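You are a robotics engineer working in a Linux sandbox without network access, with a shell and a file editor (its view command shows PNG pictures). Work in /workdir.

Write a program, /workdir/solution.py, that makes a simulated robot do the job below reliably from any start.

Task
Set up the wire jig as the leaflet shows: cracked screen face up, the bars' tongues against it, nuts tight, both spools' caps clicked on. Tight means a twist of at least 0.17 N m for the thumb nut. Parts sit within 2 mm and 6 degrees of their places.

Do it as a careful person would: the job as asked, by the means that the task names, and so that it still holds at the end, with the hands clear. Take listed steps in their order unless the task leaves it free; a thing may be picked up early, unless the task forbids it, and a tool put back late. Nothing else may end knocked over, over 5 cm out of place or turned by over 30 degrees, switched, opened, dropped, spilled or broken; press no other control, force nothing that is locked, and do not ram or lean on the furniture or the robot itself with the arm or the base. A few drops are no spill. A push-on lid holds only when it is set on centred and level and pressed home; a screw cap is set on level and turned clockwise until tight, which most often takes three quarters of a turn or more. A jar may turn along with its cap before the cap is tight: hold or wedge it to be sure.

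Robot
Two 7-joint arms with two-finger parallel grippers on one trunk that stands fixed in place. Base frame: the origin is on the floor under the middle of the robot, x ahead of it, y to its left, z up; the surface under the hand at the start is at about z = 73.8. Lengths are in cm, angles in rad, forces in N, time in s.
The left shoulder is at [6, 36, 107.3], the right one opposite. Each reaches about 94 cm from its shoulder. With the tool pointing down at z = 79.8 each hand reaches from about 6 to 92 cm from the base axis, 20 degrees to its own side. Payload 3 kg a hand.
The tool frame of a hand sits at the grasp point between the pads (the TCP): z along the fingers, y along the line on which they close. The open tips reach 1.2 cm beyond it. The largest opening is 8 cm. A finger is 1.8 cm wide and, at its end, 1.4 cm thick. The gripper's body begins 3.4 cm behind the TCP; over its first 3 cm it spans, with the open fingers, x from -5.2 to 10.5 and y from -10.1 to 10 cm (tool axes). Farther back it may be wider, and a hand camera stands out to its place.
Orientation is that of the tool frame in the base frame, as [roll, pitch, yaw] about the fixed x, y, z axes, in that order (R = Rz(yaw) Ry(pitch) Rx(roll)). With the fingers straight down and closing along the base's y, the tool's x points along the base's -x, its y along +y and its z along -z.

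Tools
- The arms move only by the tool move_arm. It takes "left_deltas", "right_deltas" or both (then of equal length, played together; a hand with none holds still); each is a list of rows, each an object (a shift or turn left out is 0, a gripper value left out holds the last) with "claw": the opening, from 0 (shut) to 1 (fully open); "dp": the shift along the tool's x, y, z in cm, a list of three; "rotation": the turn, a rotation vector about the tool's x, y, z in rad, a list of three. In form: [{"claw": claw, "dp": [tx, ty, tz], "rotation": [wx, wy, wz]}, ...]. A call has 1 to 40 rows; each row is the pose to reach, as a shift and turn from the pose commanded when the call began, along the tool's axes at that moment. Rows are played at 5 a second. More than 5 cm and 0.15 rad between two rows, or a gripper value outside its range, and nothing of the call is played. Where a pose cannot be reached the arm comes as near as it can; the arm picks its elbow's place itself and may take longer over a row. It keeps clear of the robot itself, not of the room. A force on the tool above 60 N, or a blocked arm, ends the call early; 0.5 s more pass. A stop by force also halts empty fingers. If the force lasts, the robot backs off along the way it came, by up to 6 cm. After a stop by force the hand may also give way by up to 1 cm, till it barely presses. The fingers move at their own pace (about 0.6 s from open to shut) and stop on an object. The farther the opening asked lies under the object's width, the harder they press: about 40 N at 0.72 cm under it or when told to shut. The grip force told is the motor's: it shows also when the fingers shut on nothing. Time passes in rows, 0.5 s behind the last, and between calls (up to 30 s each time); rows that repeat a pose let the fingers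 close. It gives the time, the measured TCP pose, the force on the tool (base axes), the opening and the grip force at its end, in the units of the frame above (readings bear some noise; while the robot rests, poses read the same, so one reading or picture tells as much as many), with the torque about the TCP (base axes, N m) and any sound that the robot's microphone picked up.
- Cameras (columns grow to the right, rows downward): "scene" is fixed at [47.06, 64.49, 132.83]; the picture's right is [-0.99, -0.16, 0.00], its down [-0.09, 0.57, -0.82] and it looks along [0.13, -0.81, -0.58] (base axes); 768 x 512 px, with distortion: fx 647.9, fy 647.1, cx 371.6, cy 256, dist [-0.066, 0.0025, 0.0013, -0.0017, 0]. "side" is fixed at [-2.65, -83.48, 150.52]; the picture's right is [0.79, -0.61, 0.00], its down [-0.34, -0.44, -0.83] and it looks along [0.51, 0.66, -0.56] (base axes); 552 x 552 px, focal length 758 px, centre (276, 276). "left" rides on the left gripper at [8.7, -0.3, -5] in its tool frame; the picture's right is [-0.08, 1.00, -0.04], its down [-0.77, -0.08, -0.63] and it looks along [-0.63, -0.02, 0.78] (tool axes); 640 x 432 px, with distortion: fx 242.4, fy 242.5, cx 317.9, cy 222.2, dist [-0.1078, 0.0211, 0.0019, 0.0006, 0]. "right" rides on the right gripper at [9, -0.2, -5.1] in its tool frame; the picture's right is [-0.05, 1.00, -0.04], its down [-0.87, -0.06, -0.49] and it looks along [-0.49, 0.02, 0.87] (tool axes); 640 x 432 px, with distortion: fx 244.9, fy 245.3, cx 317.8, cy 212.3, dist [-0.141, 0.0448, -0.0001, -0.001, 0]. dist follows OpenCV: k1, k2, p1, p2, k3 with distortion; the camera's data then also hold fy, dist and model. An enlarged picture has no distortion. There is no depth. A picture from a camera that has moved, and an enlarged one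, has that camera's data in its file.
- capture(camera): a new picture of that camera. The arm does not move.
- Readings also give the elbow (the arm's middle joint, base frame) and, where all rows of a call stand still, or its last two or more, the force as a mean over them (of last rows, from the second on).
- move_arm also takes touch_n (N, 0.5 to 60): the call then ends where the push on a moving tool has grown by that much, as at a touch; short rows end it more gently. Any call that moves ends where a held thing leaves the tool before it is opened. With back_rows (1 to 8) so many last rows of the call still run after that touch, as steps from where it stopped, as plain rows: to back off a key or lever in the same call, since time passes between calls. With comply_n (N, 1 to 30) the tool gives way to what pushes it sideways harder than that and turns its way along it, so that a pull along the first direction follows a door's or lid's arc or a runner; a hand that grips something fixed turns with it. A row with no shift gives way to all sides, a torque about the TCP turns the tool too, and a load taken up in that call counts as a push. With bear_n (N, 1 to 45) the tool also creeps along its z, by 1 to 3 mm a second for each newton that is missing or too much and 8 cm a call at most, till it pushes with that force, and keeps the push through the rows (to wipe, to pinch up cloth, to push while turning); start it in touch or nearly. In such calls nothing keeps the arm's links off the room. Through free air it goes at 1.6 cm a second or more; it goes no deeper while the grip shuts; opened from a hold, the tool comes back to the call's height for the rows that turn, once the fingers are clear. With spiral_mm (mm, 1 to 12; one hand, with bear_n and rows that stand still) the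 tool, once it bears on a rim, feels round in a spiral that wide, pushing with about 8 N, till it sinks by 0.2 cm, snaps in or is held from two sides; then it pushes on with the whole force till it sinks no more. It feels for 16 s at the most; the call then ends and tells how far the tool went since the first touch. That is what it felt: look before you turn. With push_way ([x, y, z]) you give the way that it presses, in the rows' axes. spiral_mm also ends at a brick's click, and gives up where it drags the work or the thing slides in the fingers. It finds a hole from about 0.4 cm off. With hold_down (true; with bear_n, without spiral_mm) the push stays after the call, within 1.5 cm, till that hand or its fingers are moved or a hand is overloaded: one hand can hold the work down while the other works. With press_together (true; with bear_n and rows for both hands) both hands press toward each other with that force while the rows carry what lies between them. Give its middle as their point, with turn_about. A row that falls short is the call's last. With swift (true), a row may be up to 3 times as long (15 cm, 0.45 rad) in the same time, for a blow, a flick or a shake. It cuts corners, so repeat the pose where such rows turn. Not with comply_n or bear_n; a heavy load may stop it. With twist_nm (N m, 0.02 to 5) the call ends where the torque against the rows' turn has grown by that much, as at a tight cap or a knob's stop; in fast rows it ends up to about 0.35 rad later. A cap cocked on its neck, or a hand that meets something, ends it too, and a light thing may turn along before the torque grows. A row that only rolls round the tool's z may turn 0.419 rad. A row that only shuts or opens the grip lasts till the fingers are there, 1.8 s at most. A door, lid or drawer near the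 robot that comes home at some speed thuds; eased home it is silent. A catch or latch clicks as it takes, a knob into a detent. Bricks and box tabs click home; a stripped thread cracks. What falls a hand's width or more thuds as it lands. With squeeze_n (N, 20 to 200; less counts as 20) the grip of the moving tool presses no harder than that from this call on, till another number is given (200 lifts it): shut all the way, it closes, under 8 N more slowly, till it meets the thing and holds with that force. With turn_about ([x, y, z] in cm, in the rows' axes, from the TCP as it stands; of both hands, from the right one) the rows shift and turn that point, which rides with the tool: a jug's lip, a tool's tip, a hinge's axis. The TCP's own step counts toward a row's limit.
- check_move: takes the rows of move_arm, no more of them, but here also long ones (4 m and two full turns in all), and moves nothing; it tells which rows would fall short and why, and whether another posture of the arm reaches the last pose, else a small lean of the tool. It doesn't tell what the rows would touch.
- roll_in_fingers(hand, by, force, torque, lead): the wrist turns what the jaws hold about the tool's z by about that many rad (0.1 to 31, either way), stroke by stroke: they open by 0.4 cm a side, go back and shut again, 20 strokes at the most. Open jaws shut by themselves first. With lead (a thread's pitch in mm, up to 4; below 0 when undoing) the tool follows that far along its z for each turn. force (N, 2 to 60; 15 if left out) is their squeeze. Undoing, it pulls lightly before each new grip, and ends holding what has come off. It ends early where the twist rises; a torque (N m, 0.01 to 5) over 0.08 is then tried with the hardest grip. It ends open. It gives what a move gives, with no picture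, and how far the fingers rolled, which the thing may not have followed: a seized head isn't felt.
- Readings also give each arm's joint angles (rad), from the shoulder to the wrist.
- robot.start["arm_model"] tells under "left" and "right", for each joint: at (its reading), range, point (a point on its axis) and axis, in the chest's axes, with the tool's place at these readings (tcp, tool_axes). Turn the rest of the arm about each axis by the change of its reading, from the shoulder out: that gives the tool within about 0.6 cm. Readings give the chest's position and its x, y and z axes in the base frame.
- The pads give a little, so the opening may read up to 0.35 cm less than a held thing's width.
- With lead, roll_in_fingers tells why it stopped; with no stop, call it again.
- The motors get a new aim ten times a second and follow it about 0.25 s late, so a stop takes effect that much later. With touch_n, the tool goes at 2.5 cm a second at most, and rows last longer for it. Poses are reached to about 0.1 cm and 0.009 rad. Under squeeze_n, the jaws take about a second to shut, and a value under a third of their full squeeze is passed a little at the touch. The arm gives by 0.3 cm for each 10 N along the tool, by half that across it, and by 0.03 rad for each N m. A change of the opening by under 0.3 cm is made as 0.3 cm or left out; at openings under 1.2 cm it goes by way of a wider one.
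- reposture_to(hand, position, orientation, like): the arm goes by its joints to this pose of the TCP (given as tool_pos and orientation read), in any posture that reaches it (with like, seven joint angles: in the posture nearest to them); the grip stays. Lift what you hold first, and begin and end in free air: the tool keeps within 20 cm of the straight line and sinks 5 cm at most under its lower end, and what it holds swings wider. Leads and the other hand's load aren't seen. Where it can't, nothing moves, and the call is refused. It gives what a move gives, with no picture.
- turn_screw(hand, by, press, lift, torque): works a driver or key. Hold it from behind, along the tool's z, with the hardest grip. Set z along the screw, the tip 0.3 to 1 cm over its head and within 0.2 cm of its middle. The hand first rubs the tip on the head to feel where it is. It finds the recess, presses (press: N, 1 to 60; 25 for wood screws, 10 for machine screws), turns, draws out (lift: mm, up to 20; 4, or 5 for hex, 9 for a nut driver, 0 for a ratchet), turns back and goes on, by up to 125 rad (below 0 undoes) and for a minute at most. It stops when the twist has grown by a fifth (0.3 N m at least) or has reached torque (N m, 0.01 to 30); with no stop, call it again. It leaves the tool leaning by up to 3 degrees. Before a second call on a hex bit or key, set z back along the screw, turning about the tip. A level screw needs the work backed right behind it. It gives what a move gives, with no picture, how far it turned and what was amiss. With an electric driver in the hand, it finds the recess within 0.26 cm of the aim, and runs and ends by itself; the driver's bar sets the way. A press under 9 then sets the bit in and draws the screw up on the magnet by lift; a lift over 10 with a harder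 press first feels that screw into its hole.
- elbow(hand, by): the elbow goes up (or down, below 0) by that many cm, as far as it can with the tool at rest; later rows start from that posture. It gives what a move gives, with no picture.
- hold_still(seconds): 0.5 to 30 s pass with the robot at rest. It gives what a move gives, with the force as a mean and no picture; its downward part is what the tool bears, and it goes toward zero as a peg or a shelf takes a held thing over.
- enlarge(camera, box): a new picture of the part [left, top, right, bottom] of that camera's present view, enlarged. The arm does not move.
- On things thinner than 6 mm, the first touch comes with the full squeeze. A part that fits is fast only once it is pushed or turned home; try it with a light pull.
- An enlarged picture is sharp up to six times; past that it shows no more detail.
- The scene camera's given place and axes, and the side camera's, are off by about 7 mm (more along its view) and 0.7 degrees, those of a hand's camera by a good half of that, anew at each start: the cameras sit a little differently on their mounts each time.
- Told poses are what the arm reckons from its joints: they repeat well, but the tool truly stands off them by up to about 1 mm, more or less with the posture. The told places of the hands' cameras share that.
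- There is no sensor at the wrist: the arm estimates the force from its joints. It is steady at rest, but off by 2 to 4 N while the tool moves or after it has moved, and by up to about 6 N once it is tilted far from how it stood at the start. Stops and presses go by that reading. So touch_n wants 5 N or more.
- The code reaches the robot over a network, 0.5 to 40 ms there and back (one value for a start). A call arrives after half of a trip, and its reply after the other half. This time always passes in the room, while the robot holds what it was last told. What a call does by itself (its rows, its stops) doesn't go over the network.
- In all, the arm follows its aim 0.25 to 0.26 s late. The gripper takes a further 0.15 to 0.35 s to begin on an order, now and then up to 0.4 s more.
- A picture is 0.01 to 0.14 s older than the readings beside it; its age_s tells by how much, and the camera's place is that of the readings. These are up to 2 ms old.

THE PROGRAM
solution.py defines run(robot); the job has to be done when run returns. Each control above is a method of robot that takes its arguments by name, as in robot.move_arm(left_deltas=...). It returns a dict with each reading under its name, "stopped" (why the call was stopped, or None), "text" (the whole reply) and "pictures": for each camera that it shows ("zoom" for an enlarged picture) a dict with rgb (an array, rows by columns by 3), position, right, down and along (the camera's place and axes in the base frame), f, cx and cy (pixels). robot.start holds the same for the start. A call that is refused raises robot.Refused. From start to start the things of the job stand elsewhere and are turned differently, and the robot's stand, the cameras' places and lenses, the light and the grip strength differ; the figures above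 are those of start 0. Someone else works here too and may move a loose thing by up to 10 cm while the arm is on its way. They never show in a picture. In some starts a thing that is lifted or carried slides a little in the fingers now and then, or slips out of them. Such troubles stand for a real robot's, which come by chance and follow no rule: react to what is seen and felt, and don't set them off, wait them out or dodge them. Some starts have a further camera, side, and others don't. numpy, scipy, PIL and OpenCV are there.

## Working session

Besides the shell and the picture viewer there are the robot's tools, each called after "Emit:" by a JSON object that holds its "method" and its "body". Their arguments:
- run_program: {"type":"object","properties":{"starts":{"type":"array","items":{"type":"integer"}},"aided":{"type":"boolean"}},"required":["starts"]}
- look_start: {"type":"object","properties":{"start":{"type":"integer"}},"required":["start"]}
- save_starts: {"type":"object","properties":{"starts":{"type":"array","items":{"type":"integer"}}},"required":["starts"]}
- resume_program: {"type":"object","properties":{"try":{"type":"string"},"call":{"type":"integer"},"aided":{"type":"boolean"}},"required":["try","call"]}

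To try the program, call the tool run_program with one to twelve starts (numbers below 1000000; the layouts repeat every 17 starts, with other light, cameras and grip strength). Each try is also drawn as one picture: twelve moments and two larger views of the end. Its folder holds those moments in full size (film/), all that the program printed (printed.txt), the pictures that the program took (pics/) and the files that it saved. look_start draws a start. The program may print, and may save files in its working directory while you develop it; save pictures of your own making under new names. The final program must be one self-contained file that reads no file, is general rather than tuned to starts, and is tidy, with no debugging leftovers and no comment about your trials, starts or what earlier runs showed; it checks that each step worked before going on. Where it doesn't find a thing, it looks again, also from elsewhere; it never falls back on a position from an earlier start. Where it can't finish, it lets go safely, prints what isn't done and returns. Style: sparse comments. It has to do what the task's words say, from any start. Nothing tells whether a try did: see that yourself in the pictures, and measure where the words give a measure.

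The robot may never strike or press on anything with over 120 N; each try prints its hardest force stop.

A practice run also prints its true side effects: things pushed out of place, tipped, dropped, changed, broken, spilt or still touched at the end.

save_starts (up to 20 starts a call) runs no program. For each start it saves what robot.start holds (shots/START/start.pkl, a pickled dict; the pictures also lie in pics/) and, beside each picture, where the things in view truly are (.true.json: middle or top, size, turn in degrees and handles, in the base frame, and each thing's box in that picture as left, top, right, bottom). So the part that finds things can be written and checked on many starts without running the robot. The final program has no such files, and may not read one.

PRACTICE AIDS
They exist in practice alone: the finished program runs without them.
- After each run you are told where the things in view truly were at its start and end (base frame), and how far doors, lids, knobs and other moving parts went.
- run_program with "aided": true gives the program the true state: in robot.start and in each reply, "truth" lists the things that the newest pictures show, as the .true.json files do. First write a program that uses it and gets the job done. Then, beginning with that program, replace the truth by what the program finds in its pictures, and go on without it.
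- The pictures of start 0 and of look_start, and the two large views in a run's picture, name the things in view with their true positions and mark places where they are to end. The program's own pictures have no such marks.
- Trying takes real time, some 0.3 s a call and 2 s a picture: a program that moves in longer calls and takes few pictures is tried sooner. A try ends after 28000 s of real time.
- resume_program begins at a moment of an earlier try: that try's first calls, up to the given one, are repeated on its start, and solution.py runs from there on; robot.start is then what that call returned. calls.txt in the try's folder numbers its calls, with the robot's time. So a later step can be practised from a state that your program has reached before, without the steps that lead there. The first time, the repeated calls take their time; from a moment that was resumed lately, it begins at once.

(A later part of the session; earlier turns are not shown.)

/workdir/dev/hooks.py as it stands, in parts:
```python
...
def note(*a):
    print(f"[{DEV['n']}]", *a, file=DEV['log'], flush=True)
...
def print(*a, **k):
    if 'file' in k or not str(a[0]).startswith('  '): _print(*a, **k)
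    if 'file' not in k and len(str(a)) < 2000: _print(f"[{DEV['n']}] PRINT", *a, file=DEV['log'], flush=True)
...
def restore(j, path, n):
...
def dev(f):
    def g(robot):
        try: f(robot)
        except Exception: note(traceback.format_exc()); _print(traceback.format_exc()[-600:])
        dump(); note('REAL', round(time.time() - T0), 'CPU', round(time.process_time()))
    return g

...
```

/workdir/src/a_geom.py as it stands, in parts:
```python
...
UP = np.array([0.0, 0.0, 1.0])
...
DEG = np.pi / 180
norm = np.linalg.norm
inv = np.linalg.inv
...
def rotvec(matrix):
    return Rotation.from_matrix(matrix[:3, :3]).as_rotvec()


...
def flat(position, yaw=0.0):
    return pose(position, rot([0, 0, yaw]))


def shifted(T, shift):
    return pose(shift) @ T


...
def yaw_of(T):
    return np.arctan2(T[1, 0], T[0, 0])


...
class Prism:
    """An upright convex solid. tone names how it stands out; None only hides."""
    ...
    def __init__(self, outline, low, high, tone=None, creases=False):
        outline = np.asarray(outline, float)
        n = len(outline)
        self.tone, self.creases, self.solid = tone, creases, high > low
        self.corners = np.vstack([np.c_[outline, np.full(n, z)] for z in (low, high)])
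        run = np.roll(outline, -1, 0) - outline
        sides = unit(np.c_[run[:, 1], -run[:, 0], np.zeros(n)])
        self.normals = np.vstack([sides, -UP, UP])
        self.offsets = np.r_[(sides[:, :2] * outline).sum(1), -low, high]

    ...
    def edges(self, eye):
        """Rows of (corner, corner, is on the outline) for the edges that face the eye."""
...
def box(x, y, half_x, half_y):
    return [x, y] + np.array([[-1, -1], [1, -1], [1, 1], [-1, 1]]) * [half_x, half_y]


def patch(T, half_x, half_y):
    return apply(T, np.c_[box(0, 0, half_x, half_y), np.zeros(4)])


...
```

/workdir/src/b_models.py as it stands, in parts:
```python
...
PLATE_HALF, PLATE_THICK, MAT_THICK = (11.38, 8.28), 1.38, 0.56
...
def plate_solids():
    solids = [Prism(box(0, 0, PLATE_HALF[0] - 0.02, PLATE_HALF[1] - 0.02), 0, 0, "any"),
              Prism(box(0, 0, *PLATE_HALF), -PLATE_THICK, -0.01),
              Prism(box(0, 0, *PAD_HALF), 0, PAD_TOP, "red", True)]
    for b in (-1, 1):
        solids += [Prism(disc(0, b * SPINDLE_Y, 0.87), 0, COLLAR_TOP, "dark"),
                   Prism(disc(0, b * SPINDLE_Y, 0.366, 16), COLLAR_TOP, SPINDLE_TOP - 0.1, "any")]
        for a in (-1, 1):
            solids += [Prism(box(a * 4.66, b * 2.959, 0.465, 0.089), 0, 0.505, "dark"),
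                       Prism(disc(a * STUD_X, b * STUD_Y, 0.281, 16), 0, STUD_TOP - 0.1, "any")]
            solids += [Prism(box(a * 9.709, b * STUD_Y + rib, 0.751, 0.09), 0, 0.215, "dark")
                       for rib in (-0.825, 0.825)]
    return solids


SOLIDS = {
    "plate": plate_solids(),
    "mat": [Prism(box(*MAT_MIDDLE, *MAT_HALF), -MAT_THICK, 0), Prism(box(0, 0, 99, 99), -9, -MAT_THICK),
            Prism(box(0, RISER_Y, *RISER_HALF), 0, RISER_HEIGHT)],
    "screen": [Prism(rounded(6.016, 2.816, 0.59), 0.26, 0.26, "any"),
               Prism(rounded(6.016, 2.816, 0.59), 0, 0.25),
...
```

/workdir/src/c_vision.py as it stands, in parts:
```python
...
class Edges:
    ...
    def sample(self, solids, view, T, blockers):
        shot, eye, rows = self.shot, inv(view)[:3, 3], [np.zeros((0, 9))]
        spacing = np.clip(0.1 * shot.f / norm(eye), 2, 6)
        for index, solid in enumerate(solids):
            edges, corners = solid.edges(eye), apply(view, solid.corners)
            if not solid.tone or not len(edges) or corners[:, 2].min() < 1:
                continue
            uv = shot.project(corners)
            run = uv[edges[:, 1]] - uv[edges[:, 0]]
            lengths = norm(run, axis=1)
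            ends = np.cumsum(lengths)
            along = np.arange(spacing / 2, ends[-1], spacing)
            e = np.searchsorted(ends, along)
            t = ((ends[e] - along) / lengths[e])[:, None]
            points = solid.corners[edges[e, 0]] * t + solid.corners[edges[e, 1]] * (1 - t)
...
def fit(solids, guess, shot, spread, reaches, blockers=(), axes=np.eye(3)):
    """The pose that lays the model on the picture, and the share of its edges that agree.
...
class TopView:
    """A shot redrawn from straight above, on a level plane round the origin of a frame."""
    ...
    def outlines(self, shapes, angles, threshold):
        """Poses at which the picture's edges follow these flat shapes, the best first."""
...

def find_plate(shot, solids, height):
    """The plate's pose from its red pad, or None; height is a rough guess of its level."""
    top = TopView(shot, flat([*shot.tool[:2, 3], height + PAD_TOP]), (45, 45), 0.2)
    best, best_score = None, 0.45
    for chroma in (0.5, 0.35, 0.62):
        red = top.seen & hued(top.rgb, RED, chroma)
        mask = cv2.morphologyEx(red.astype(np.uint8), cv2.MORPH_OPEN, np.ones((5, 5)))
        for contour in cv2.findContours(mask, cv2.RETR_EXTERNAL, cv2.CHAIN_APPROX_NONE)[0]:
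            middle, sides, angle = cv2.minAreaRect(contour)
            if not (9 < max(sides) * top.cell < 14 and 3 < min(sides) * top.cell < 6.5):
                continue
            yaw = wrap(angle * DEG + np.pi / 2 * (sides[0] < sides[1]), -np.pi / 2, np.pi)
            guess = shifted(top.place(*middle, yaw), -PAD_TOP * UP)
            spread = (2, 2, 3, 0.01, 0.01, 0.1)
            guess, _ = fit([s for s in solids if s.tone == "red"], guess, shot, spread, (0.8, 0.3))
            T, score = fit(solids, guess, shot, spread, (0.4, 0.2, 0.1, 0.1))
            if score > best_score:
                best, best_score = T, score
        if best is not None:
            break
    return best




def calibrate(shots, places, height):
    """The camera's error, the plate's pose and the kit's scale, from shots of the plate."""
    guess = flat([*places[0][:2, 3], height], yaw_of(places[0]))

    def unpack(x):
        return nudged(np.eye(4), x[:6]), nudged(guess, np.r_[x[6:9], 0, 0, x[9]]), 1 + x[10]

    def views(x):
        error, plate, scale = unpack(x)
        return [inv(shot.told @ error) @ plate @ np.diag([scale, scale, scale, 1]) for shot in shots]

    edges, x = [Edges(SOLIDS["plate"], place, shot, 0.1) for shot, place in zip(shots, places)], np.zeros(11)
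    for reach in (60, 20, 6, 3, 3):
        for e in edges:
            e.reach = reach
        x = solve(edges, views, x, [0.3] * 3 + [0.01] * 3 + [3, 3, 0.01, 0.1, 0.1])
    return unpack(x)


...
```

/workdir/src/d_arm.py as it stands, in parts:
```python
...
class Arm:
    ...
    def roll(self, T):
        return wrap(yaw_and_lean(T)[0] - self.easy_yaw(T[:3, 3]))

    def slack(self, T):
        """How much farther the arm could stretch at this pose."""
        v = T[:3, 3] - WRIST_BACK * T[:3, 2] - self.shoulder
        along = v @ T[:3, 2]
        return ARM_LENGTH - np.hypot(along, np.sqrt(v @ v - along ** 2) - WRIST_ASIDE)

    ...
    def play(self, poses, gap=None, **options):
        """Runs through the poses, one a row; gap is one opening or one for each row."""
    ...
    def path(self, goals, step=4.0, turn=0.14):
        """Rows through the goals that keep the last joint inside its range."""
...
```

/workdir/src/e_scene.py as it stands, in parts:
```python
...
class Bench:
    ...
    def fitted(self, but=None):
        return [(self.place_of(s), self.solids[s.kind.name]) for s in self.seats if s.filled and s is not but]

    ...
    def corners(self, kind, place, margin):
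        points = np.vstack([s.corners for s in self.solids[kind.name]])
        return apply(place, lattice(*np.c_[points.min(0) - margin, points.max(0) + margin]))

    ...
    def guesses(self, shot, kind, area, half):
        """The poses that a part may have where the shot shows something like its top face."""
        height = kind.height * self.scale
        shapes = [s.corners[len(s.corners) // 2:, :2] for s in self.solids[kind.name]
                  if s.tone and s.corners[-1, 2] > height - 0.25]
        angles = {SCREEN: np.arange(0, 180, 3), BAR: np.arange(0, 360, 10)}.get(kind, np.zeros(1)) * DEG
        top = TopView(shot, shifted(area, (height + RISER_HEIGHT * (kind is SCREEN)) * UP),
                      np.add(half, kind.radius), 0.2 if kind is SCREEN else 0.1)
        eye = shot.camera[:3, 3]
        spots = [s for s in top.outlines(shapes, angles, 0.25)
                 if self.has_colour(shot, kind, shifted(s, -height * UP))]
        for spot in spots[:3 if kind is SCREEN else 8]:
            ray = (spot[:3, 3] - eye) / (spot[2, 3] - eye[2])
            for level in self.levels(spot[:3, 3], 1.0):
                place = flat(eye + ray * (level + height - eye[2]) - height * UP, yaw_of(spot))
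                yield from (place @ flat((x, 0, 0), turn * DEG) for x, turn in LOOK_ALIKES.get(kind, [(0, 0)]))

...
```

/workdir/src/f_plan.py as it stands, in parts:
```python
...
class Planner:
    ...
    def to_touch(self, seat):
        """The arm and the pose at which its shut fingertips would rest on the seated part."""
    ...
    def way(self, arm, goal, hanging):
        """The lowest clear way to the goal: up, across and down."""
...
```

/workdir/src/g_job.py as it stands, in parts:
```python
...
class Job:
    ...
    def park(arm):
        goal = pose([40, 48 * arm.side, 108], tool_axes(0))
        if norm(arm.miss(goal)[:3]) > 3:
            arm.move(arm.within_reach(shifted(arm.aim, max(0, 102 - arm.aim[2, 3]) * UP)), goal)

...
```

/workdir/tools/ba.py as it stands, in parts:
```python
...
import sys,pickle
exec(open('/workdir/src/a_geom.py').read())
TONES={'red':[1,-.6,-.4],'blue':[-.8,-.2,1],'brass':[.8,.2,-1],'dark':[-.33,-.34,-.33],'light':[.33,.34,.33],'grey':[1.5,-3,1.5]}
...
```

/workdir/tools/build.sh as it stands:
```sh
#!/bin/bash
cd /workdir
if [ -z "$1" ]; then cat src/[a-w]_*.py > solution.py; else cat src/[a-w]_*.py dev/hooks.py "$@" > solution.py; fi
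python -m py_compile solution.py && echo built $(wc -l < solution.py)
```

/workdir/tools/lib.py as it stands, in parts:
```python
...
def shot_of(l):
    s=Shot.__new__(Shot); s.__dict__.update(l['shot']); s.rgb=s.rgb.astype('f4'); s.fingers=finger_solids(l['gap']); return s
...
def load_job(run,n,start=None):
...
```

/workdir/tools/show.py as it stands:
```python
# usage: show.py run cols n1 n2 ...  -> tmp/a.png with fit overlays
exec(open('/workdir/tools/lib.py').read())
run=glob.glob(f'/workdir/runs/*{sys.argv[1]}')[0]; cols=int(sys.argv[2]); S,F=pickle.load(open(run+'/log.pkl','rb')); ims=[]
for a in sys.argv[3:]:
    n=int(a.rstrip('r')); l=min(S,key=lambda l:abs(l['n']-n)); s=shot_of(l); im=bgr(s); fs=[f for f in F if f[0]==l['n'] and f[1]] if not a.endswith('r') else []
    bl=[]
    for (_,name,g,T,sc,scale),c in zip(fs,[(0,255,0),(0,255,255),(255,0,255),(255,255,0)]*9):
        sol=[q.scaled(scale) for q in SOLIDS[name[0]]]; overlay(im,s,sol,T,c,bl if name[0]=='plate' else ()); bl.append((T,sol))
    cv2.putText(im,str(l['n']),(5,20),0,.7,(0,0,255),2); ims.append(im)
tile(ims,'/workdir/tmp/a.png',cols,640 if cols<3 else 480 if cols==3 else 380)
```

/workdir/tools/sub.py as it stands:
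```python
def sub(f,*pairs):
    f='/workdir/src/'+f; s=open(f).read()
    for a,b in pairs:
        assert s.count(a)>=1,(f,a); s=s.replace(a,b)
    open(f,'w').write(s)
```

```bash
cd /workdir && cat > tools/log.sh <<'E'
#!/bin/bash
# log.sh run from to
awk -v a=$2 -v b=$3 '{n=substr($1,2)+0; if (n>=a && n<=b) print}' /workdir/runs/*$1/dev.txt | cut -c1-${4:-190}
E
chmod +x tools/log.sh; tools/log.sh 020_start1 76 102; tools/log.sh 020_start1 595 611; tools/log.sh 020_start1 631 633;  python tools/show.py 020_start1 3 84 87 93 171 611 633
```

```text
[76] travel/move L16 t 140.7 [72.9, 18.68, 80.38] F [-0.8, 1.2, 1.8] T -0.01 g 4.38 0.0 
[78]    part bar 0.68 [72.779 18.703 75.173] d [-0.042 -0.043 -0.012] r [-0.3 -0.1 -0.1] True
[78] PLAN bar 3.3 left pitch 0 w 1.4 at [72.779 18.703 75.173] to [79.692  8.529 76.626]
[79] pick/move L1 t 143.7 [72.77, 18.7, 78.82] F [1.2, -0.7, -0.9] T 0.07 g 2.27 0.1 
[80] pick/feel L6 touch_n=8 t 145.5 [72.82, 18.73, 76.86] F [-1.7, 0.7, 1.8] T 0.03 g 2.27 0.0 
[81] pick/set_gap L2 squeeze_n=40 t 147.0 [72.82, 18.72, 76.86] F [0.3, -1.2, -1.1] T -0.01 g 1.29 31.5 
[82] travel/move L7 t 149.3 [79.69, 8.59, 81.92] F [0.8, 0.0, 0.4] T 0.02 g 1.29 32.2 
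[84]    fit ['bar'] 0.84 [79.728  8.535 80.29 ] d [ 0.027 -0.021  0.087] r [-0.4  0.2 -0.2]
[84]    fit ['plate'] 0.85 [76.028 -0.085 76.622] d [ 0.003 -0.029 -0.004] r [ 0.  -0.   0.3]
[85] insert/move L1 t 151.3 [79.61, 8.49, 81.25] F [1.0, 1.6, 0.1] T -0.02 g 1.29 32.3 
[87]    fit ['bar'] 0.91 [79.649  8.532 79.64 ] d [0.008 0.049 0.033] r [0.2 0.1 0. ]
[87]    fit ['plate'] 0.84 [76.021 -0.09  76.621] d [-0.006 -0.005 -0.001] r [ 0. -0.  0.]
[88] insert/move L1 t 153.3 [79.59, 8.52, 80.98] F [-0.9, -0.5, 0.2] T -0.02 g 1.29 32.4 
[89] insert/feel L5 touch_n=6 t 154.8 [79.63, 8.51, 80.1] F [0.5, 0.3, 1.0] T -0.06 g 1.29 32.3 
[90] insert/feel L12 touch_n=7 t 157.4 [79.61, 8.55, 78.59] F [-0.5, -3.7, -1.0] T -0.06 g 1.29 32.3 stopped in row 10 (left hand): touch
[91] insert/move L2 t 158.4 [79.6, 8.46, 81.03] F [-1.1, -2.4, -0.8] T -0.14 g 1.29 32.3 
[93]    fit ['bar'] 0.91 [79.667  8.514 79.531] d [0.005 0.02  0.015] r [ 0.1 -0.1  0.1]
[93]    fit ['plate'] 0.84 [76.021 -0.055 76.604] d [-0.     0.035 -0.017] r [ 0. -0.  0.]
[94] insert/move L1 t 160.3 [79.62, 8.46, 80.91] F [1.8, -2.1, 0.1] T -0.13 g 1.29 32.3 
[95] insert/feel L5 touch_n=6 t 161.9 [79.6, 8.46, 80.07] F [1.1, 1.2, 1.5] T -0.06 g 1.29 32.2 
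[96] insert/feel L12 touch_n=7 t 164.6 [79.54, 8.56, 78.67] F [-0.4, -3.1, -0.5] T -0.01 g 1.29 32.4 stopped in row 11 (left hand): touch
[97] insert/move L2 t 166.3 [79.66, 8.53, 80.9] F [0.9, 0.2, 0.1] T 0.03 g 1.29 31.8 
[99]    fit ['bar'] 0.85 [79.7    8.59  79.313] d [-0.003  0.006  0.002] r [-0.   0.1 -0.2]
[99]    fit ['plate'] 0.83 [76.032 -0.006 76.616] d [0.011 0.05  0.012] r [ 0.  -0.   0.1]
[100] insert/move L1 t 169.1 [79.61, 8.77, 80.92] F [0.7, 0.1, -1.3] T -0.02 g 1.29 32.5 
[101] insert/feel L5 touch_n=6 t 170.6 [79.6, 8.52, 80.23] F [0.5, -0.5, 1.0] T 0.09 g 1.29 31.6 
[102] insert/feel L12 touch_n=7 t 173.5 [79.61, 8.61, 78.56] F [0.7, -3.9, -0.9] T 0.01 g 1.29 31.5 stopped in row 12 (left hand): touch
[102] PRINT Trouble: the bar does not go down onto its seat
[595]    part spool 0.98 [ 58.314 -20.391  75.237] d [ 0.002 -0.054  0.048] r [0.4 0.1 0. ] True
[595] PLAN spool 4.5 left pitch -24 w 4.1 at [ 58.314 -20.391  75.237] to [81.992 -0.718 76.904]
[596] pick/move L1 t 1062.0 [58.32, -20.1, 78.8] F [0.8, -1.1, -0.3] T -0.06 g 5.0 0.1 
[597] pick/feel L6 touch_n=8 t 1063.8 [58.32, -20.08, 76.86] F [2.8, 0.9, -0.4] T -0.02 g 5.0 0.0 
[598] pick/set_gap L2 squeeze_n=30 t 1065.3 [58.33, -20.08, 76.86] F [2.7, 0.7, -0.4] T -0.02 g 3.74 28.7 
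[599] travel/move L14 t 1068.6 [81.76, -0.59, 81.88] F [1.5, 1.3, 0.1] T -0.03 g 3.74 28.3 
[601]    fit ['spool'] 0.95 [82.07  -0.728 80.312] d [0.029 0.009 0.064] r [-0.4 -0.1  0.1]
[601]    fit ['plate'] 0.68 [75.974  0.212 76.618] d [ 0.002 -0.035  0.008] r [ 0.  -0.  -0.1]
[601]    fit ['plate'] 0.66 [75.962  0.21  76.624] d [ 0.29  -0.037  0.014] r [ 0. -0.  0.]
[601]    fit ['plate'] 0.68 [75.986  0.213 76.612] d [-0.286 -0.035  0.002] r [ 0.  -0.  -0.1]
[601]    fit ['plate'] 0.66 [75.973  0.167 76.616] d [0.    0.219 0.005] r [ 0.  -0.   0.4]
[601]    fit ['plate'] 0.66 [75.961  0.165 76.621] d [0.289 0.218 0.011] r [-0.  -0.   0.4]
[601]    fit ['plate'] 0.65 [75.985  0.168 76.61 ] d [-0.287  0.221 -0.001] r [ 0.  -0.   0.3]
[601]    fit ['plate'] 0.69 [75.975  0.246 76.621] d [ 0.003 -0.301  0.01 ] r [ 0.  -0.  -0.4]
[601]    fit ['plate'] 0.67 [75.963  0.245 76.627] d [ 0.291 -0.303  0.016] r [-0.  -0.  -0.3]
[601]    fit ['plate'] 0.71 [75.988  0.25  76.615] d [-0.284 -0.297  0.004] r [ 0.  -0.  -0.4]
[602] insert/move L1 t 1071.0 [81.65, -0.67, 81.19] F [0.2, 0.4, -0.7] T 0.09 g 3.74 28.0 
[604]    fit ['spool'] 0.92 [81.95  -0.783 79.638] d [-0.02   0.015 -0.   ] r [0.  0.1 0. ]
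[604]    fit ['plate'] 0.90 [75.941  0.262 76.625] d [-0.046  0.012  0.01 ] r [-0. -0.  0.]
[605] insert/move L1 t 1072.9 [81.67, -0.68, 81.0] F [1.1, -1.2, -0.6] T 0.07 g 3.74 28.4 
[606] insert/feel L5 touch_n=6 t 1074.5 [81.69, -0.62, 80.16] F [0.7, -1.8, 1.1] T 0.02 g 3.74 28.6 
[607] insert/feel L11 touch_n=7 t 1077.2 [81.71, -0.62, 78.5] F [-0.1, -1.8, 6.0] T 0.18 g 3.74 28.5 
[608] let_go/set_gap L2 t 1078.8 [81.71, -0.61, 78.5] F [2.6, -3.1, 1.5] T 0.15 g 4.65 0.1 
[609] rise/move L1 t 1079.5 [81.61, -0.6, 81.57] F [1.7, -0.3, -0.3] T 0.19 g 4.65 0.0 
[611]    fit ['plate'] 0.30 [75.852  0.316 76.626] d [-0.089  0.054  0.001] r [ 0. -0. -0.]
[611]    fit ['plate'] 0.29 [75.817  0.325 76.631] d [0.176 0.062 0.006] r [-0.  -0.   0.1]
[611]    fit ['plate'] 0.25 [75.957  0.279 76.615] d [-0.284  0.017 -0.01 ] r [ 0.   0.  -0.1]
[611]    fit ['plate'] 0.27 [75.882  0.256 76.624] d [-0.059  0.293 -0.001] r [-0.   0.   0.4]
[611]    fit ['plate'] 0.15 [75.705 -0.022 76.609] d [ 0.064  0.016 -0.016] r [0. 0. 0.]
[611]    fit ['plate'] 0.24 [76.178  0.135 76.615] d [-0.064  0.173 -0.01 ] r [0.  0.  0.3]
[611]    fit ['plate'] 0.29 [75.838  0.368 76.627] d [-0.103 -0.194  0.002] r [-0.  -0.  -0.4]
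[611]    fit ['plate'] 0.29 [75.818  0.37  76.633] d [ 0.176 -0.192  0.008] r [-0.  -0.  -0.3]
[611]    fit ['plate'] 0.17 [75.996  0.689 76.619] d [-0.245  0.127 -0.006] r [0.  0.  0.2]
[611] PRINT Trouble: the plate is no longer where it lay
[631] travel/move R14 t 1110.0 [82.07, -0.56, 83.14] F [0.0, -1.1, 1.3] T -0.06 g 6.09 0.0 
[633]    fit ['plate'] 0.44 [75.946  0.174 76.642] d [-0.095 -0.019  0.035] r [ 0.  -0.  -0.3]
[633]    fit ['plate'] 0.43 [75.945  0.173 76.643] d [ 0.204 -0.02   0.037] r [ 0.  -0.  -0.3]
[633]    fit ['plate'] 0.43 [75.948  0.175 76.64 ] d [-0.393 -0.018  0.033] r [ 0.  -0.  -0.3]
[633]    fit ['plate'] 0.28 [75.927 -0.056 76.58 ] d [-0.114  0.051 -0.026] r [-0.   0.  -0.2]
[633]    fit ['plate'] 0.22 [75.825  0.087 76.589] d [ 0.084  0.194 -0.018] r [ 0.   0.  -0.9]
[633]    fit ['plate'] 0.17 [75.999 -0.177 76.586] d [-0.342 -0.071 -0.021] r [-0.   0.   0.3]
[633]    fit ['plate'] 0.44 [75.948  0.177 76.639] d [-0.093 -0.317  0.033] r [ 0.  -0.  -0.3]
[633]    fit ['plate'] 0.28 [75.949  0.346 76.602] d [ 0.209 -0.147 -0.005] r [ 0.   0.  -0.5]
[633]    fit ['plate'] 0.43 [75.948  0.178 76.639] d [-0.392 -0.316  0.032] r [ 0.  -0.  -0.3]
[633] PRINT Trouble: the plate is no longer where it lay
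```

View /workdir/tmp/a.png

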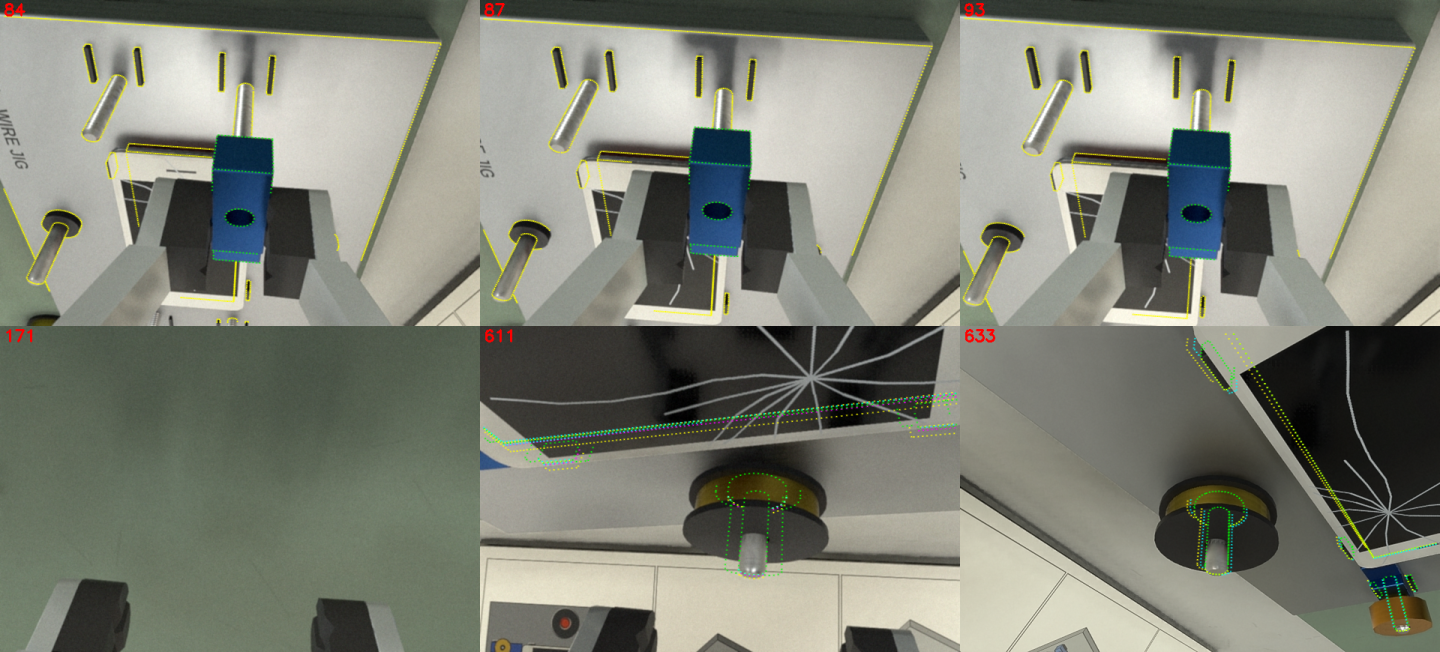

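```bash
cd /workdir && grep SURVEY runs/020_start6/dev.txt | head -2; tools/log.sh 020_start6 96 110; tools/log.sh 020_start1 735 742 | grep -v fit; python tools/show.py 020_start6 3 44r 47r 48r 49r 104r 105r
```

```text
[54] SURVEY 1.009 14 bar[64.5, 30.2, 75.0]0.93 bar[77.7, 27.7, 75.0]0.82 bar[83.5, 30.8, 75.0]0.79 bar[72.3, 28.3, 75.0]0.71 cap[58.3, -15.9, 75.0]0.83 cap[65.3, -2.1, 75.0]0.79 nut[80.7, -4.1, 75.0]0.89 nut[83.5, -10.3, 75.0]0.89 nut[74.2, -5.9, 75.0]0.87 nut[73.9, -16.1, 75.0]0.84 screen[62.4, 10.7, 75.7]1.00 screen[77.5, 10.6, 76.4]0.51 spool[69.7, -6.7, 75.0]0.80 spool[67.5, -14.8, 75.0]0.68
[73] SURVEY 1.009 12 bar[64.5, 30.2, 75.0]1.00 bar[77.7, 27.7, 75.0]0.82 bar[83.5, 30.8, 75.0]0.79 bar[72.3, 28.3, 75.0]0.71 cap[58.3, -15.9, 75.0]0.83 cap[65.3, -2.1, 75.0]0.79 nut[80.7, -4.1, 75.0]0.89 nut[83.5, -10.3, 75.0]0.89 nut[74.2, -5.9, 75.0]0.87 screen[62.4, 10.7, 75.7]1.00 spool[69.6, -6.7, 75.0]0.88 spool[67.5, -14.8, 75.0]0.68
[96]    fit ['plate'] 0.85 [77.541 10.285 76.443] d [-0.006  0.015  0.003] r [-0. -0. -0.]
[96] PRINT   sits cracked screen 0.9 [-0.001  0.024  0.049] [ 0.02  -0.133 -0.016]
[97] travel/move L14 t 170.7 [71.46, 10.31, 81.52] F [0.6, -1.5, 1.1] T -0.04 g 2.53 0.0 
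[98] draw_plate_near/feel L8 touch_n=8 t 172.8 [71.43, 10.31, 78.5] F [-0.6, -1.4, 0.7] T 0.13 g 2.53 0.0 
[99] draw_plate_near/set_gap L2 squeeze_n=40 t 174.2 [71.43, 10.29, 78.51] F [-1.1, -1.1, 1.3] T 0.16 g 0.72 38.0 
[100] fit_part/draw_plate_near L14 t 177.5 [67.71, 10.41, 78.52] F [5.2, 0.3, 0.4] T 0.05 g 0.72 37.8 
[101] let_go/set_gap L2 t 179.2 [67.71, 10.41, 78.52] F [1.3, -0.7, -0.1] T 0.04 g 1.62 0.1 
[102] rise/move L1 t 179.9 [67.47, 10.33, 81.92] F [1.6, 0.0, 0.7] T -0.06 g 1.62 0.1 
[103] travel/move L8 t 182.1 [72.02, 10.35, 104.38] F [-1.3, -0.1, -0.9] T -0.12 g 8.0 0.2 
[106]    fit ['plate'] 0.17 [77.925 10.055 76.448] d [ 0.383 -0.23   0.005] r [-0.  -0.   0.1]
[106]    fit ['plate'] 0.06 [77.037 10.128 76.438] d [-0.204 -0.157 -0.005] r [-0.   0.  -0.3]
[106]    fit ['plate'] 0.17 [77.927 10.054 76.446] d [ 0.086 -0.23   0.003] r [-0.  -0.   0.1]
[106]    fit ['plate'] 0.17 [77.925 10.052 76.447] d [0.384 0.067 0.004] r [-0.  -0.   0.1]
[106]    fit ['plate'] 0.07 [77.131 10.014 76.445] d [-0.11   0.03   0.003] r [ 0.  -0.   0.2]
[106]    fit ['plate'] 0.17 [77.927 10.052 76.445] d [0.086 0.067 0.003] r [-0.  -0.   0.1]
[106]    fit ['plate'] 0.05 [77.582 10.334 76.448] d [ 0.041 -0.251  0.005] r [-0.   0.   0.3]
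[106]    fit ['plate'] 0.05 [77.184 10.655 76.44 ] d [-0.057  0.07  -0.003] r [-0.   0.   0.6]
[106]    fit ['plate'] 0.11 [77.925 10.501 76.451] d [ 0.083 -0.083  0.009] r [ 0.  -0.   0.1]
[107] travel/move L5 t 186.1 [64.49, 18.2, 104.37] F [-0.2, -1.5, 0.6] T -0.08 g 8.0 0.1 
[110]    fit ['plate'] 0.12 [77.676 10.261 76.436] d [ 0.135 -0.023 -0.006] r [0.  0.  0.2]
[110]    fit ['plate'] 0.08 [77.253 10.28  76.446] d [ 0.012 -0.004  0.004] r [-0.   0.   0.7]
[110]    fit ['plate'] 0.11 [77.925 10.286 76.436] d [ 0.083  0.001 -0.006] r [0.  0.  0.4]
[110]    fit ['plate'] 0.10 [77.63   9.874 76.452] d [ 0.089 -0.111  0.01 ] r [-0.  -0.  -0.1]
[110]    fit ['plate'] 0.08 [77.121 10.037 76.437] d [-0.12   0.052 -0.005] r [-0. -0. -0.]
[110]    fit ['plate'] 0.14 [77.982  9.978 76.434] d [ 0.141 -0.007 -0.009] r [ 0.  -0.   0.1]
[110]    fit ['plate'] 0.08 [77.663 10.594 76.44 ] d [ 0.121  0.009 -0.002] r [ 0.  -0.   0.1]
[110]    fit ['plate'] 0.06 [77.295 10.558 76.446] d [ 0.054 -0.026  0.004] r [-0.   0.   0.9]
[110]    fit ['plate'] 0.07 [77.907 10.497 76.453] d [ 0.066 -0.087  0.011] r [-0.   0.   0.4]
[736] park/move R16 t 1253.5 [40.03, -47.93, 108.12] F [0.5, -0.4, -0.3] T 0.1 g 8.01 0.0 
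[737] travel/move L13 t 1256.9 [71.04, 22.81, 104.0] F [1.0, -2.9, -1.8] T -0.12 g 7.98 0.0 
[740] SURVEY 1.014 3 cap[58.5, -16.0, 75.2]0.91 cap[60.0, -6.6, 75.2]0.85 spool[63.2, -14.3, 75.2]0.93
[741] travel/move L12 t 1261.6 [80.26, 2.92, 86.4] F [3.0, -1.4, 0.1] T -0.09 g 6.19 0.0 
[741] PRINT Trouble: the left arm did not get through (out of reach)
[742] park/move L20 t 1262.7 [80.29, 2.98, 95.57] F [0.8, -0.6, 1.0] T 0.05 g 6.19 0.0 
[742] PRINT Not done: far spool, near spool, far cap, near cap
[742] REAL 1811 CPU 104
```

View /workdir/tmp/a.png

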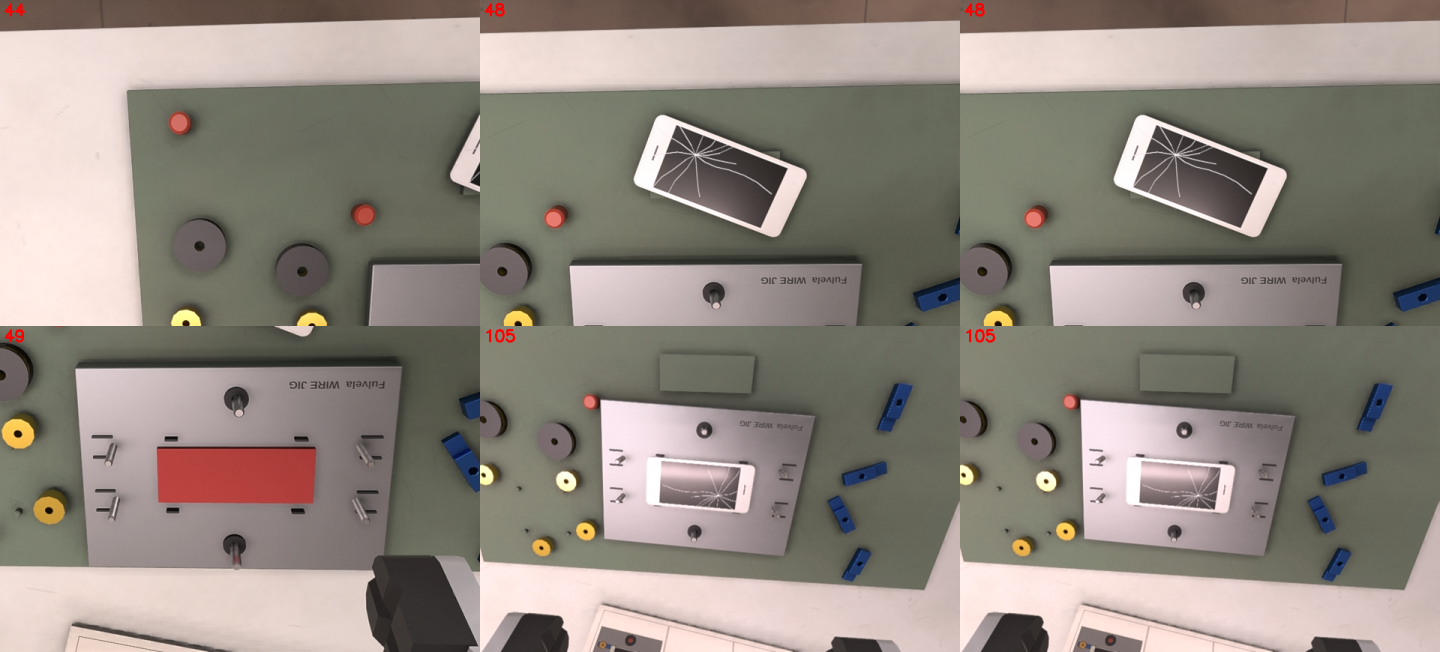

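```bash
cd /workdir && tail -3 runs/020_start1/calls.txt | cut -c1-600; cat > dev/r1.py <<'E'
@dev
def run(robot):
    j=Job(robot); restore(j,'/workdir/runs/020_start1/state.pkl',740)
    j.arm=arm=j.arms[0]
    seat=j.bench.seats[9]
    plan=j.planner.to_touch(seat)
    note(plan.arm.hand, plan.cost, plan.target, arm.slack(plan.target), arm.roll(plan.target))
    goals=j.planner.way(arm, shifted(plan.target,2.5*UP),0.5)
    rows=arm.path(goals)
    for T in rows: note(T[:3,3], round(arm.slack(T),2), round(arm.roll(T),2))
    rr=[{"dp":(inv(arm.aim)@T)[:3,3].tolist(),"rotation":rotvec(inv(arm.aim)@T).tolist()} for T in rows]
    r=robot.check_move(left_deltas=rr); note(r['text'][:1500], [k for k in r])
    arm.play(rows); note(arm.readings['text'])
    try: j.park(arm)
    except Trouble: pass
    note(arm.readings['text'])
E
tools/build.sh dev/r1.py
```

```text
740 1258.1 s enlarge
741 1261.6 s move_arm
742 1262.7 s move_arm
built 1457
```

Emit:
{"method": "resume_program", "body": {"try": "020_start1", "call": 740}}

```text
start 1: the program ran to its end; ended at 1262 s after 5 calls; force stops 0; side effects: none; picture: runs/021_start1/film.png
truly, at the start (base frame, cm): cracked screen middle [60.7, 2.0, 76.1], turned 2.0 degrees; clamp bar middle [86.7, 13.0, 75.7], turned -51.0 degrees; clamp bar middle [78.7, 20.5, 75.7], turned 171.0 degrees; clamp bar middle [72.8, 18.2, 75.7], turned 98.0 degrees; clamp bar middle [70.5, 24.9, 75.7], turned -99.0 degrees; wire spool middle [63.1, -14.4, 75.9], turned 167.0 degrees; wire spool middle [58.3, -20.4, 75.9], turned 27.0 degrees; thumb nut middle [81.0, -16.8, 75.9], turned 80.0 degrees; thumb nut middle [79.7, -21.7, 75.9], turned 16.0 degrees; thumb nut middle [72.9, -15.7, 75.9], turned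 32.0 degrees; thumb nut middle [71.7, -24.1, 75.9], turned 68.0 degrees; spindle cap middle [60.0, -6.6, 76.0], turned -154.0 degrees; spindle cap middle [58.5, -16.0, 76.0], turned 35.0 degrees; spray bottle middle [61.6, 45.5, 79.8], turned -174.0 degrees; jig board middle [70.0, 0.9, 75.3], turned -99.0 degrees; wire jig plate middle [76.0, 0.0, 77.2], turned -99.0 degrees
truly, at the end (base frame, cm): cracked screen middle [76.0, 0.2, 77.1], turned -9.0 degrees; clamp bar middle [72.4, -7.8, 77.1], turned -99.0 degrees; clamp bar middle [75.1, 9.0, 77.1], turned 81.0 degrees; clamp bar middle [79.5, 8.3, 77.1], turned 81.0 degrees; clamp bar middle [76.9, -8.6, 77.1], turned -99.0 degrees; wire spool middle [63.2, -14.4, 75.9], turned 167.0 degrees; wire spool middle [82.0, -0.8, 77.5], turned 88.0 degrees; thumb nut middle [75.1, 9.5, 78.3], turned -35.0 degrees; thumb nut middle [79.6, 8.8, 78.3], turned 148.0 degrees; thumb nut middle [72.3, -8.4, 78.3], turned 126.0 degrees; thumb nut middle [76.8, -9.1, 78.3], turned -122.0 degrees; spindle cap middle [60.0, -6.6, 76.0], turned -154.0 degrees; spindle cap middle [58.5, -16.0, 76.0], turned 35.0 degrees; wire jig plate middle [76.0, 0.2, 77.2], turned -99.0 degrees; jig board middle [70.0, 0.9, 75.3], turned -99.0 degrees; wire jig leaflet middle [102.0, -4.1, 87.8], turned -110.0 degrees
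```

```bash
cd /workdir; cat runs/021_start1/dev.txt | cut -c1-700
```

```text
[742] left 4.775332731590225 [[-0.646  0.707  0.288 82.055]
 [ 0.646  0.707 -0.288 -0.852]
 [-0.407  0.    -0.914 80.585]
 [ 0.     0.     0.     1.   ]] 2.535775142718009 0.45131416802730406
[742] [ 71.046  22.804 104.114] 5.85 0.83
[742] [ 72.147  20.438 102.011] 6.3 0.8
[742] [73.248 18.073 99.908] 6.62 0.77
[742] [74.349 15.707 97.805] 6.82 0.73
[742] [75.449 13.342 95.702] 6.86 0.69
[742] [76.55  10.976 93.6  ] 6.73 0.66
[742] [77.651  8.61  91.497] 6.4 0.62
[742] [78.752  6.245 89.394] 5.87 0.58
[742] [79.853  3.879 87.291] 5.11 0.54
[742] [80.954  1.514 85.188] 4.12 0.49
[742] [82.055 -0.852 83.085] 2.89 0.45
[742] [82.055 -0.852 83.085] 2.89 0.45
[742] left hand would fall short: row 10, 11, 12 (row 10: joint 1 at its end (1 is at the shoulder); short by 2.0 cm and 0.052 rad; another posture of the arm reaches the last pose) ['stopped', 'text', 'left hand would fall short', 'pictures']
[743] g L12 t 1261.0 [80.28, 2.89, 86.39] F [2.8, -1.8, -1.0] T 0.17 g 7.98 0.0 
[743] clock: 1261.0
left_tool_pos: [80.28, 2.89, 86.39]
left_orientation: [-3.086, 0.313, 2.459]
left_ft_force: [2.8, -1.8, -1.0]
left_torque: [-0.05, 0.29, 0.17]
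left_finger_gap: 7.98
left_gripper_force: 0.0
left_joint angles: [2.861, -1.644, -1.567, 1.115, -1.628, 1.225, 0.141]
left_elbow: [38.6, 36.8, 105.01]
left hand out of reach, approached as far as the arm can: row 10 (row 10: joint 1 at its end (1 is at the shoulder); short by 2.0 cm and 0.052 rad)
right_tool_pos: [40.08, -47.88, 108.11]
right_orientation: [3.142, -0.002, -3.138]
right_ft_force: [-0.8, -2.3, 1.0]
right_torque: [0.38, -0.1, 0.01]
right_finger_gap: 8.01
right_gripper_force: 0.1
right_joint angles: [-0.791, -0.649, 0.412, 2.608, 0.265, 1.157, -0.569]
right_elbow: [-0.8, -24.39, 137.0]
left joints allow a turn about the tool's z of: [3.665, -1.92]
chest position: [0.0, 0.01, 107.3]
chest axes: [[1.0, 0.0001, 0.0], [-0.0001, 1.0, 0.0], [0.0, 0.0, 1.0]]
[744] park/move L20 t 1262.2 [80.28, 3.0, 96.47] F [1.1, -1.6, -0.1] T 0.15 g 7.98 0.0 
[744] clock: 1262.2
left_tool_pos: [80.28, 3.0, 96.47]
left_orientation: [-3.086, 0.314, 2.47]
left_ft_force: [1.1, -1.6, -0.1]
left_torque: [-0.06, 0.2, 0.15]
left_finger_gap: 7.98
left_gripper_force: 0.0
left_joint angles: [2.861, -1.44, -1.602, 1.112, -1.433, 1.281, 0.148]
left_elbow: [38.39, 36.8, 111.21]
left hand out of reach, approached as far as the arm can: row 3 (row 3: joint 1 at its end (1 is at the shoulder); short by 1.7 cm and 0.0 rad)
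right_tool_pos: [40.04, -47.91, 108.12]
right_orientation: [3.142, -0.002, -3.14]
right_ft_force: [-0.2, -1.2, 0.3]
right_torque: [0.3, 0.01, 0.03]
right_finger_gap: 8.01
right_gripper_force: 0.1
right_joint angles: [-0.792, -0.649, 0.41, 2.608, 0.265, 1.157, -0.569]
right_elbow: [-0.89, -24.4, 137.0]
left joints allow a turn about the tool's z of: [3.665, -1.92]
chest position: [-0.01, 0.01, 107.3]
chest axes: [[1.0, 0.0, 0.0001], [0.0, 1.0, 0.0], [-0.0001, 0.0, 1.0]]
[744] REAL 1629 CPU 1
```

```bash
cd /workdir && ls runs/020_start6/film; python -c "
import cv2
im=cv2.imread('runs/020_start6/film.png'); print(im.shape); cv2.imwrite('tmp/a.png',im[600:])"
```

```text
00_0s.png
01_22s.png
02_42s.png
03_60s.png
04_84s.png
05_103s.png
06_116s.png
07_146s.png
08_177s.png
09_210s.png
10_248s.png
11_279s.png
(1000, 1280, 3)
```

View /workdir/tmp/a.png

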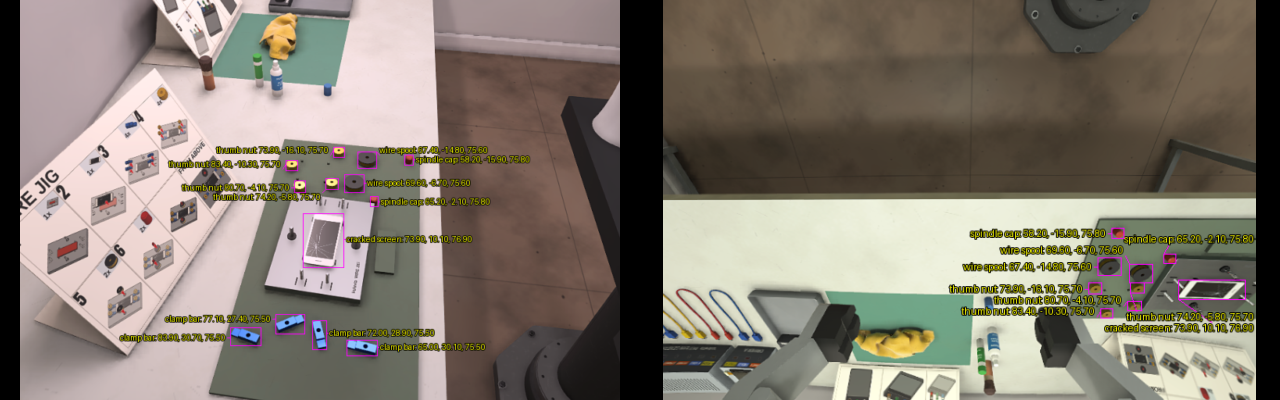

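```bash
cd /workdir && cat tools/sub.py; ls runs/*/log.pkl; cat tmp/s.py | head -50; nproc
```

```text
def sub(f,*pairs):
    f='/workdir/src/'+f; s=open(f).read()
    for a,b in pairs:
        assert s.count(a)>=1,(f,a); s=s.replace(a,b)
    open(f,'w').write(s)
runs/004_start0/log.pkl
runs/005_start0/log.pkl
runs/008_start0/log.pkl
runs/009_start14/log.pkl
runs/009_start15/log.pkl
runs/009_start4/log.pkl
runs/010_start0/log.pkl
runs/011_start0/log.pkl
runs/012_start0/log.pkl
runs/013_start0/log.pkl
runs/014_start0/log.pkl
runs/015_start0/log.pkl
runs/016_start0/log.pkl
runs/017_start0/log.pkl
runs/018_start0/log.pkl
runs/019_start16/log.pkl
runs/020_start0/log.pkl
runs/020_start1/log.pkl
runs/020_start2/log.pkl
runs/020_start6/log.pkl
runs/021_start1/log.pkl
exec(open('tools/lib.py').read())
sys.path.insert(0,'tools'); from truths import things
np.set_printoptions(suppress=True,linewidth=200,precision=2)
NM={'screen':'cracked screen','bar':'clamp bar','nut':'thumb nut','spool':'wire spool','cap':'spindle cap'}
S,F=pickle.load(open('runs/011_start0/log.pkl','rb')); st=pickle.load(open('runs/011_start0/state.pkl','rb'))[50]
T=things(0); ims=[]
for n,xy in {25:(-22,-15),26:(-22,3),48:(22,-15),49:(22,3),52:(0,-15),53:(0,3)}.items():
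    B=Bench(st['plate'],st['scale']); s=shot_of([l for l in S if l['n']==n][0]); t0=time.time(); B.scan(s,B.mat@pose([*xy,0]),(16,11)); o=[]; im=bgr(s)
    for p in sorted(B.loose,key=lambda p:p.kind.name):
        overlay(im,s,B.solids[p.kind.name],p.pose)
        c=apply(p.pose,[.56*(p.kind is BAR),0,p.kind.height/2]); t=min((t for t in T if t['name']==NM[p.kind.name]),key=lambda t:norm(c-t['centre']))
        o.append(f"{p.kind.name} {p.score:.2f} e{norm(c-t['centre']):.2f} t{slope_of(p.pose)/DEG:.0f}"+(f" y{wrap(yaw_of(p.pose)-t['yaw']*DEG)/DEG:.0f}" if p.kind.symmetry>30 else ''))
    print(n,round(time.time()-t0,1),'s',' | '.join(o)); ims.append(im)
tile([ims[i] for i in(1,2,3,5)],'tmp/a.png')
2
```

```bash
cd /workdir && cp src/c_vision.py old/c_vision_v1.py && python - <<'E'
exec(open('tools/sub.py').read())
s=open('src/c_vision.py').read()
a=s.index('def find_plate'); b=s.index('def calibrate')
s=s[:a]+'''def find_plate(shot, solids, guess, doubt, blockers=()):
    """The plate's pose, found by its outline round the guess, whose height is known to within doubt."""
    best, best_score, eye = None, 0.45, shot.camera[:3, 3]
    for lift in (0, -doubt, doubt):
        top = TopView(shot, shifted(guess, lift * UP), (42, 36), 0.4)
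        for spot in top.outlines([solids[0].face], np.arange(-45, 45, 2) * DEG, 0.15)[:3]:
            T, score = fit(solids, spot, shot, (1, 1, doubt, 0.01, 0.01, 0.1), (0.8, 0.8, 0.4, 0.2, 0.1), blockers)
            if score > best_score:
                best, best_score = T, score
            if best_score > 0.7:
                return best
    return best


'''+s[b:]
s=s.replace(", eye = None, 0.45, shot.camera[:3, 3]"," = None, 0.45")
open('src/c_vision.py','w').write(s)
sub('c_vision.py',('''            if not solid.tone or not len(edges) or corners[:, 2].min() < 1:
''','''            edges = edges[(corners[edges[:, :2], 2] > 1).all(1)]
            if not solid.tone or not len(edges):
'''))
sub('a_geom.py',('''        self.tone, self.creases, self.solid = tone, creases, high > low
''','''        self.face, self.tone, self.creases, self.solid = outline, tone, creases, high > low
'''),('''def patch(''','''def divided(outline, pieces):
    return np.hstack(np.linspace(outline, np.roll(outline, -1, 0), pieces, endpoint=False)).reshape(-1, 2)


def patch('''))
sub('b_models.py',('Prism(box(0, 0, PLATE_HALF[0] - 0.02, PLATE_HALF[1] - 0.02), 0, 0, "any")','Prism(divided(box(0, 0, PLATE_HALF[0] - 0.02, PLATE_HALF[1] - 0.02), 4), 0, 0, "any")'))
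sub('e_scene.py',('''        shapes = [s.corners[len(s.corners) // 2:, :2] for s in self.solids[kind.name]
                  if s.tone and s.corners[-1, 2] > height - 0.25]''','''        shapes = [s.face for s in self.solids[kind.name] if s.tone and s.corners[-1, 2] > height - 0.25]'''))
E
cat > tmp/fp.py <<'E'
exec(open('tools/lib.py').read())
print(divided(box(0,0,2,1),2))
for run in ('020_start0','020_start1','020_start2','020_start6'):
    j=load_job(run,45); b=j.bench; o=[]
    for n,l in j.shots.items():
        if n>40: break
        s=shot_of(l); t=time.time(); g=flat(b.plate[:3,3]+[3,-4,np.random.choice([-1.2,1.2])],-np.pi/2)
        T=find_plate(s,SOLIDS['plate'],g,1.0)
        o.append(f"{n}:"+('None' if T is None else f"{norm((T-b.plate)[:3,3]):.1f}/{fit(SOLIDS['plate'],T,s,(1,1,1,.01,.01,.1),(.1,))[1]:.2f}")+f"/{time.time()-t:.1f}s")
    print(run,*o)
for run,ns in (('020_start6',(105,109,113)),('020_start1',(617,618))):
    j=load_job(run,ns[0]); b=j.bench
    for n in ns:
        n=min(j.shots,key=lambda k:abs(k-n)); s=shot_of(j.shots[n]); T=find_plate(s,b.solids['plate'],b.plate,0.1,b.fitted()); print(n,T[:3,3],yaw_of(T)/DEG,fit(b.solids['plate'],T,s,(1,1,1,.01,.01,.1),(.1,),b.fitted())[1])
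E
python tmp/fp.py
```

```text
[[-2. -1.]
 [ 0. -1.]
 [ 2. -1.]
 [ 2.  0.]
 [ 2.  1.]
 [ 0.  1.]
 [-2.  1.]
 [-2.  0.]]
020_start0 4:0.6/0.70/0.2s 7:0.4/0.90/0.3s 10:0.4/0.81/0.3s 13:0.4/0.86/1.6s 16:0.4/0.80/1.4s 19:0.4/0.89/0.3s 26:0.4/0.86/0.3s 29:0.5/0.73/0.3s 32:0.4/0.85/1.5s 35:0.3/0.79/0.4s 38:0.4/0.88/0.3s
020_start1 4:0.7/0.75/0.2s 7:0.4/0.88/0.3s 10:0.5/0.77/0.4s 13:0.4/0.81/1.5s 16:0.4/0.88/0.9s 19:0.4/0.88/0.3s 26:0.3/0.88/0.3s 29:0.4/0.79/0.3s 32:0.3/0.84/0.3s 35:0.2/0.82/1.0s 38:0.2/0.90/0.3s
020_start2 4:1.3/0.81/0.2s 7:0.9/0.87/1.3s 10:1.0/0.75/1.4s 13:0.7/0.83/0.4s 16:0.8/0.83/0.3s 19:0.9/0.88/0.3s 26:1.1/0.85/0.3s 29:1.3/0.75/0.3s 32:1.0/0.85/0.3s 35:1.0/0.85/1.4s 38:1.1/0.90/0.3s
020_start6 4:1.0/0.77/0.2s 7:0.7/0.90/1.3s 10:0.9/0.85/1.4s 13:0.7/0.85/0.3s 16:0.7/0.86/1.3s 19:0.7/0.89/0.3s 26:1.0/0.79/0.3s 29:0.9/0.75/0.3s 32:0.8/0.73/0.3s 35:0.9/0.82/0.3s 38:0.9/0.90/0.3s
105 [73.849 10.113 76.408] -92.61646609489077 0.7316124049736246
109 [73.872 10.094 76.438] -92.60659048366146 0.7472251895642551
113 [73.835 10.124 76.418] -92.59257765396679 0.7307802909001522
617 [76.066  0.19  76.52 ] -98.87495284950755 0.7455790903275847
617 [76.066  0.19  76.52 ] -98.87495284950755 0.7455790903275847
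```

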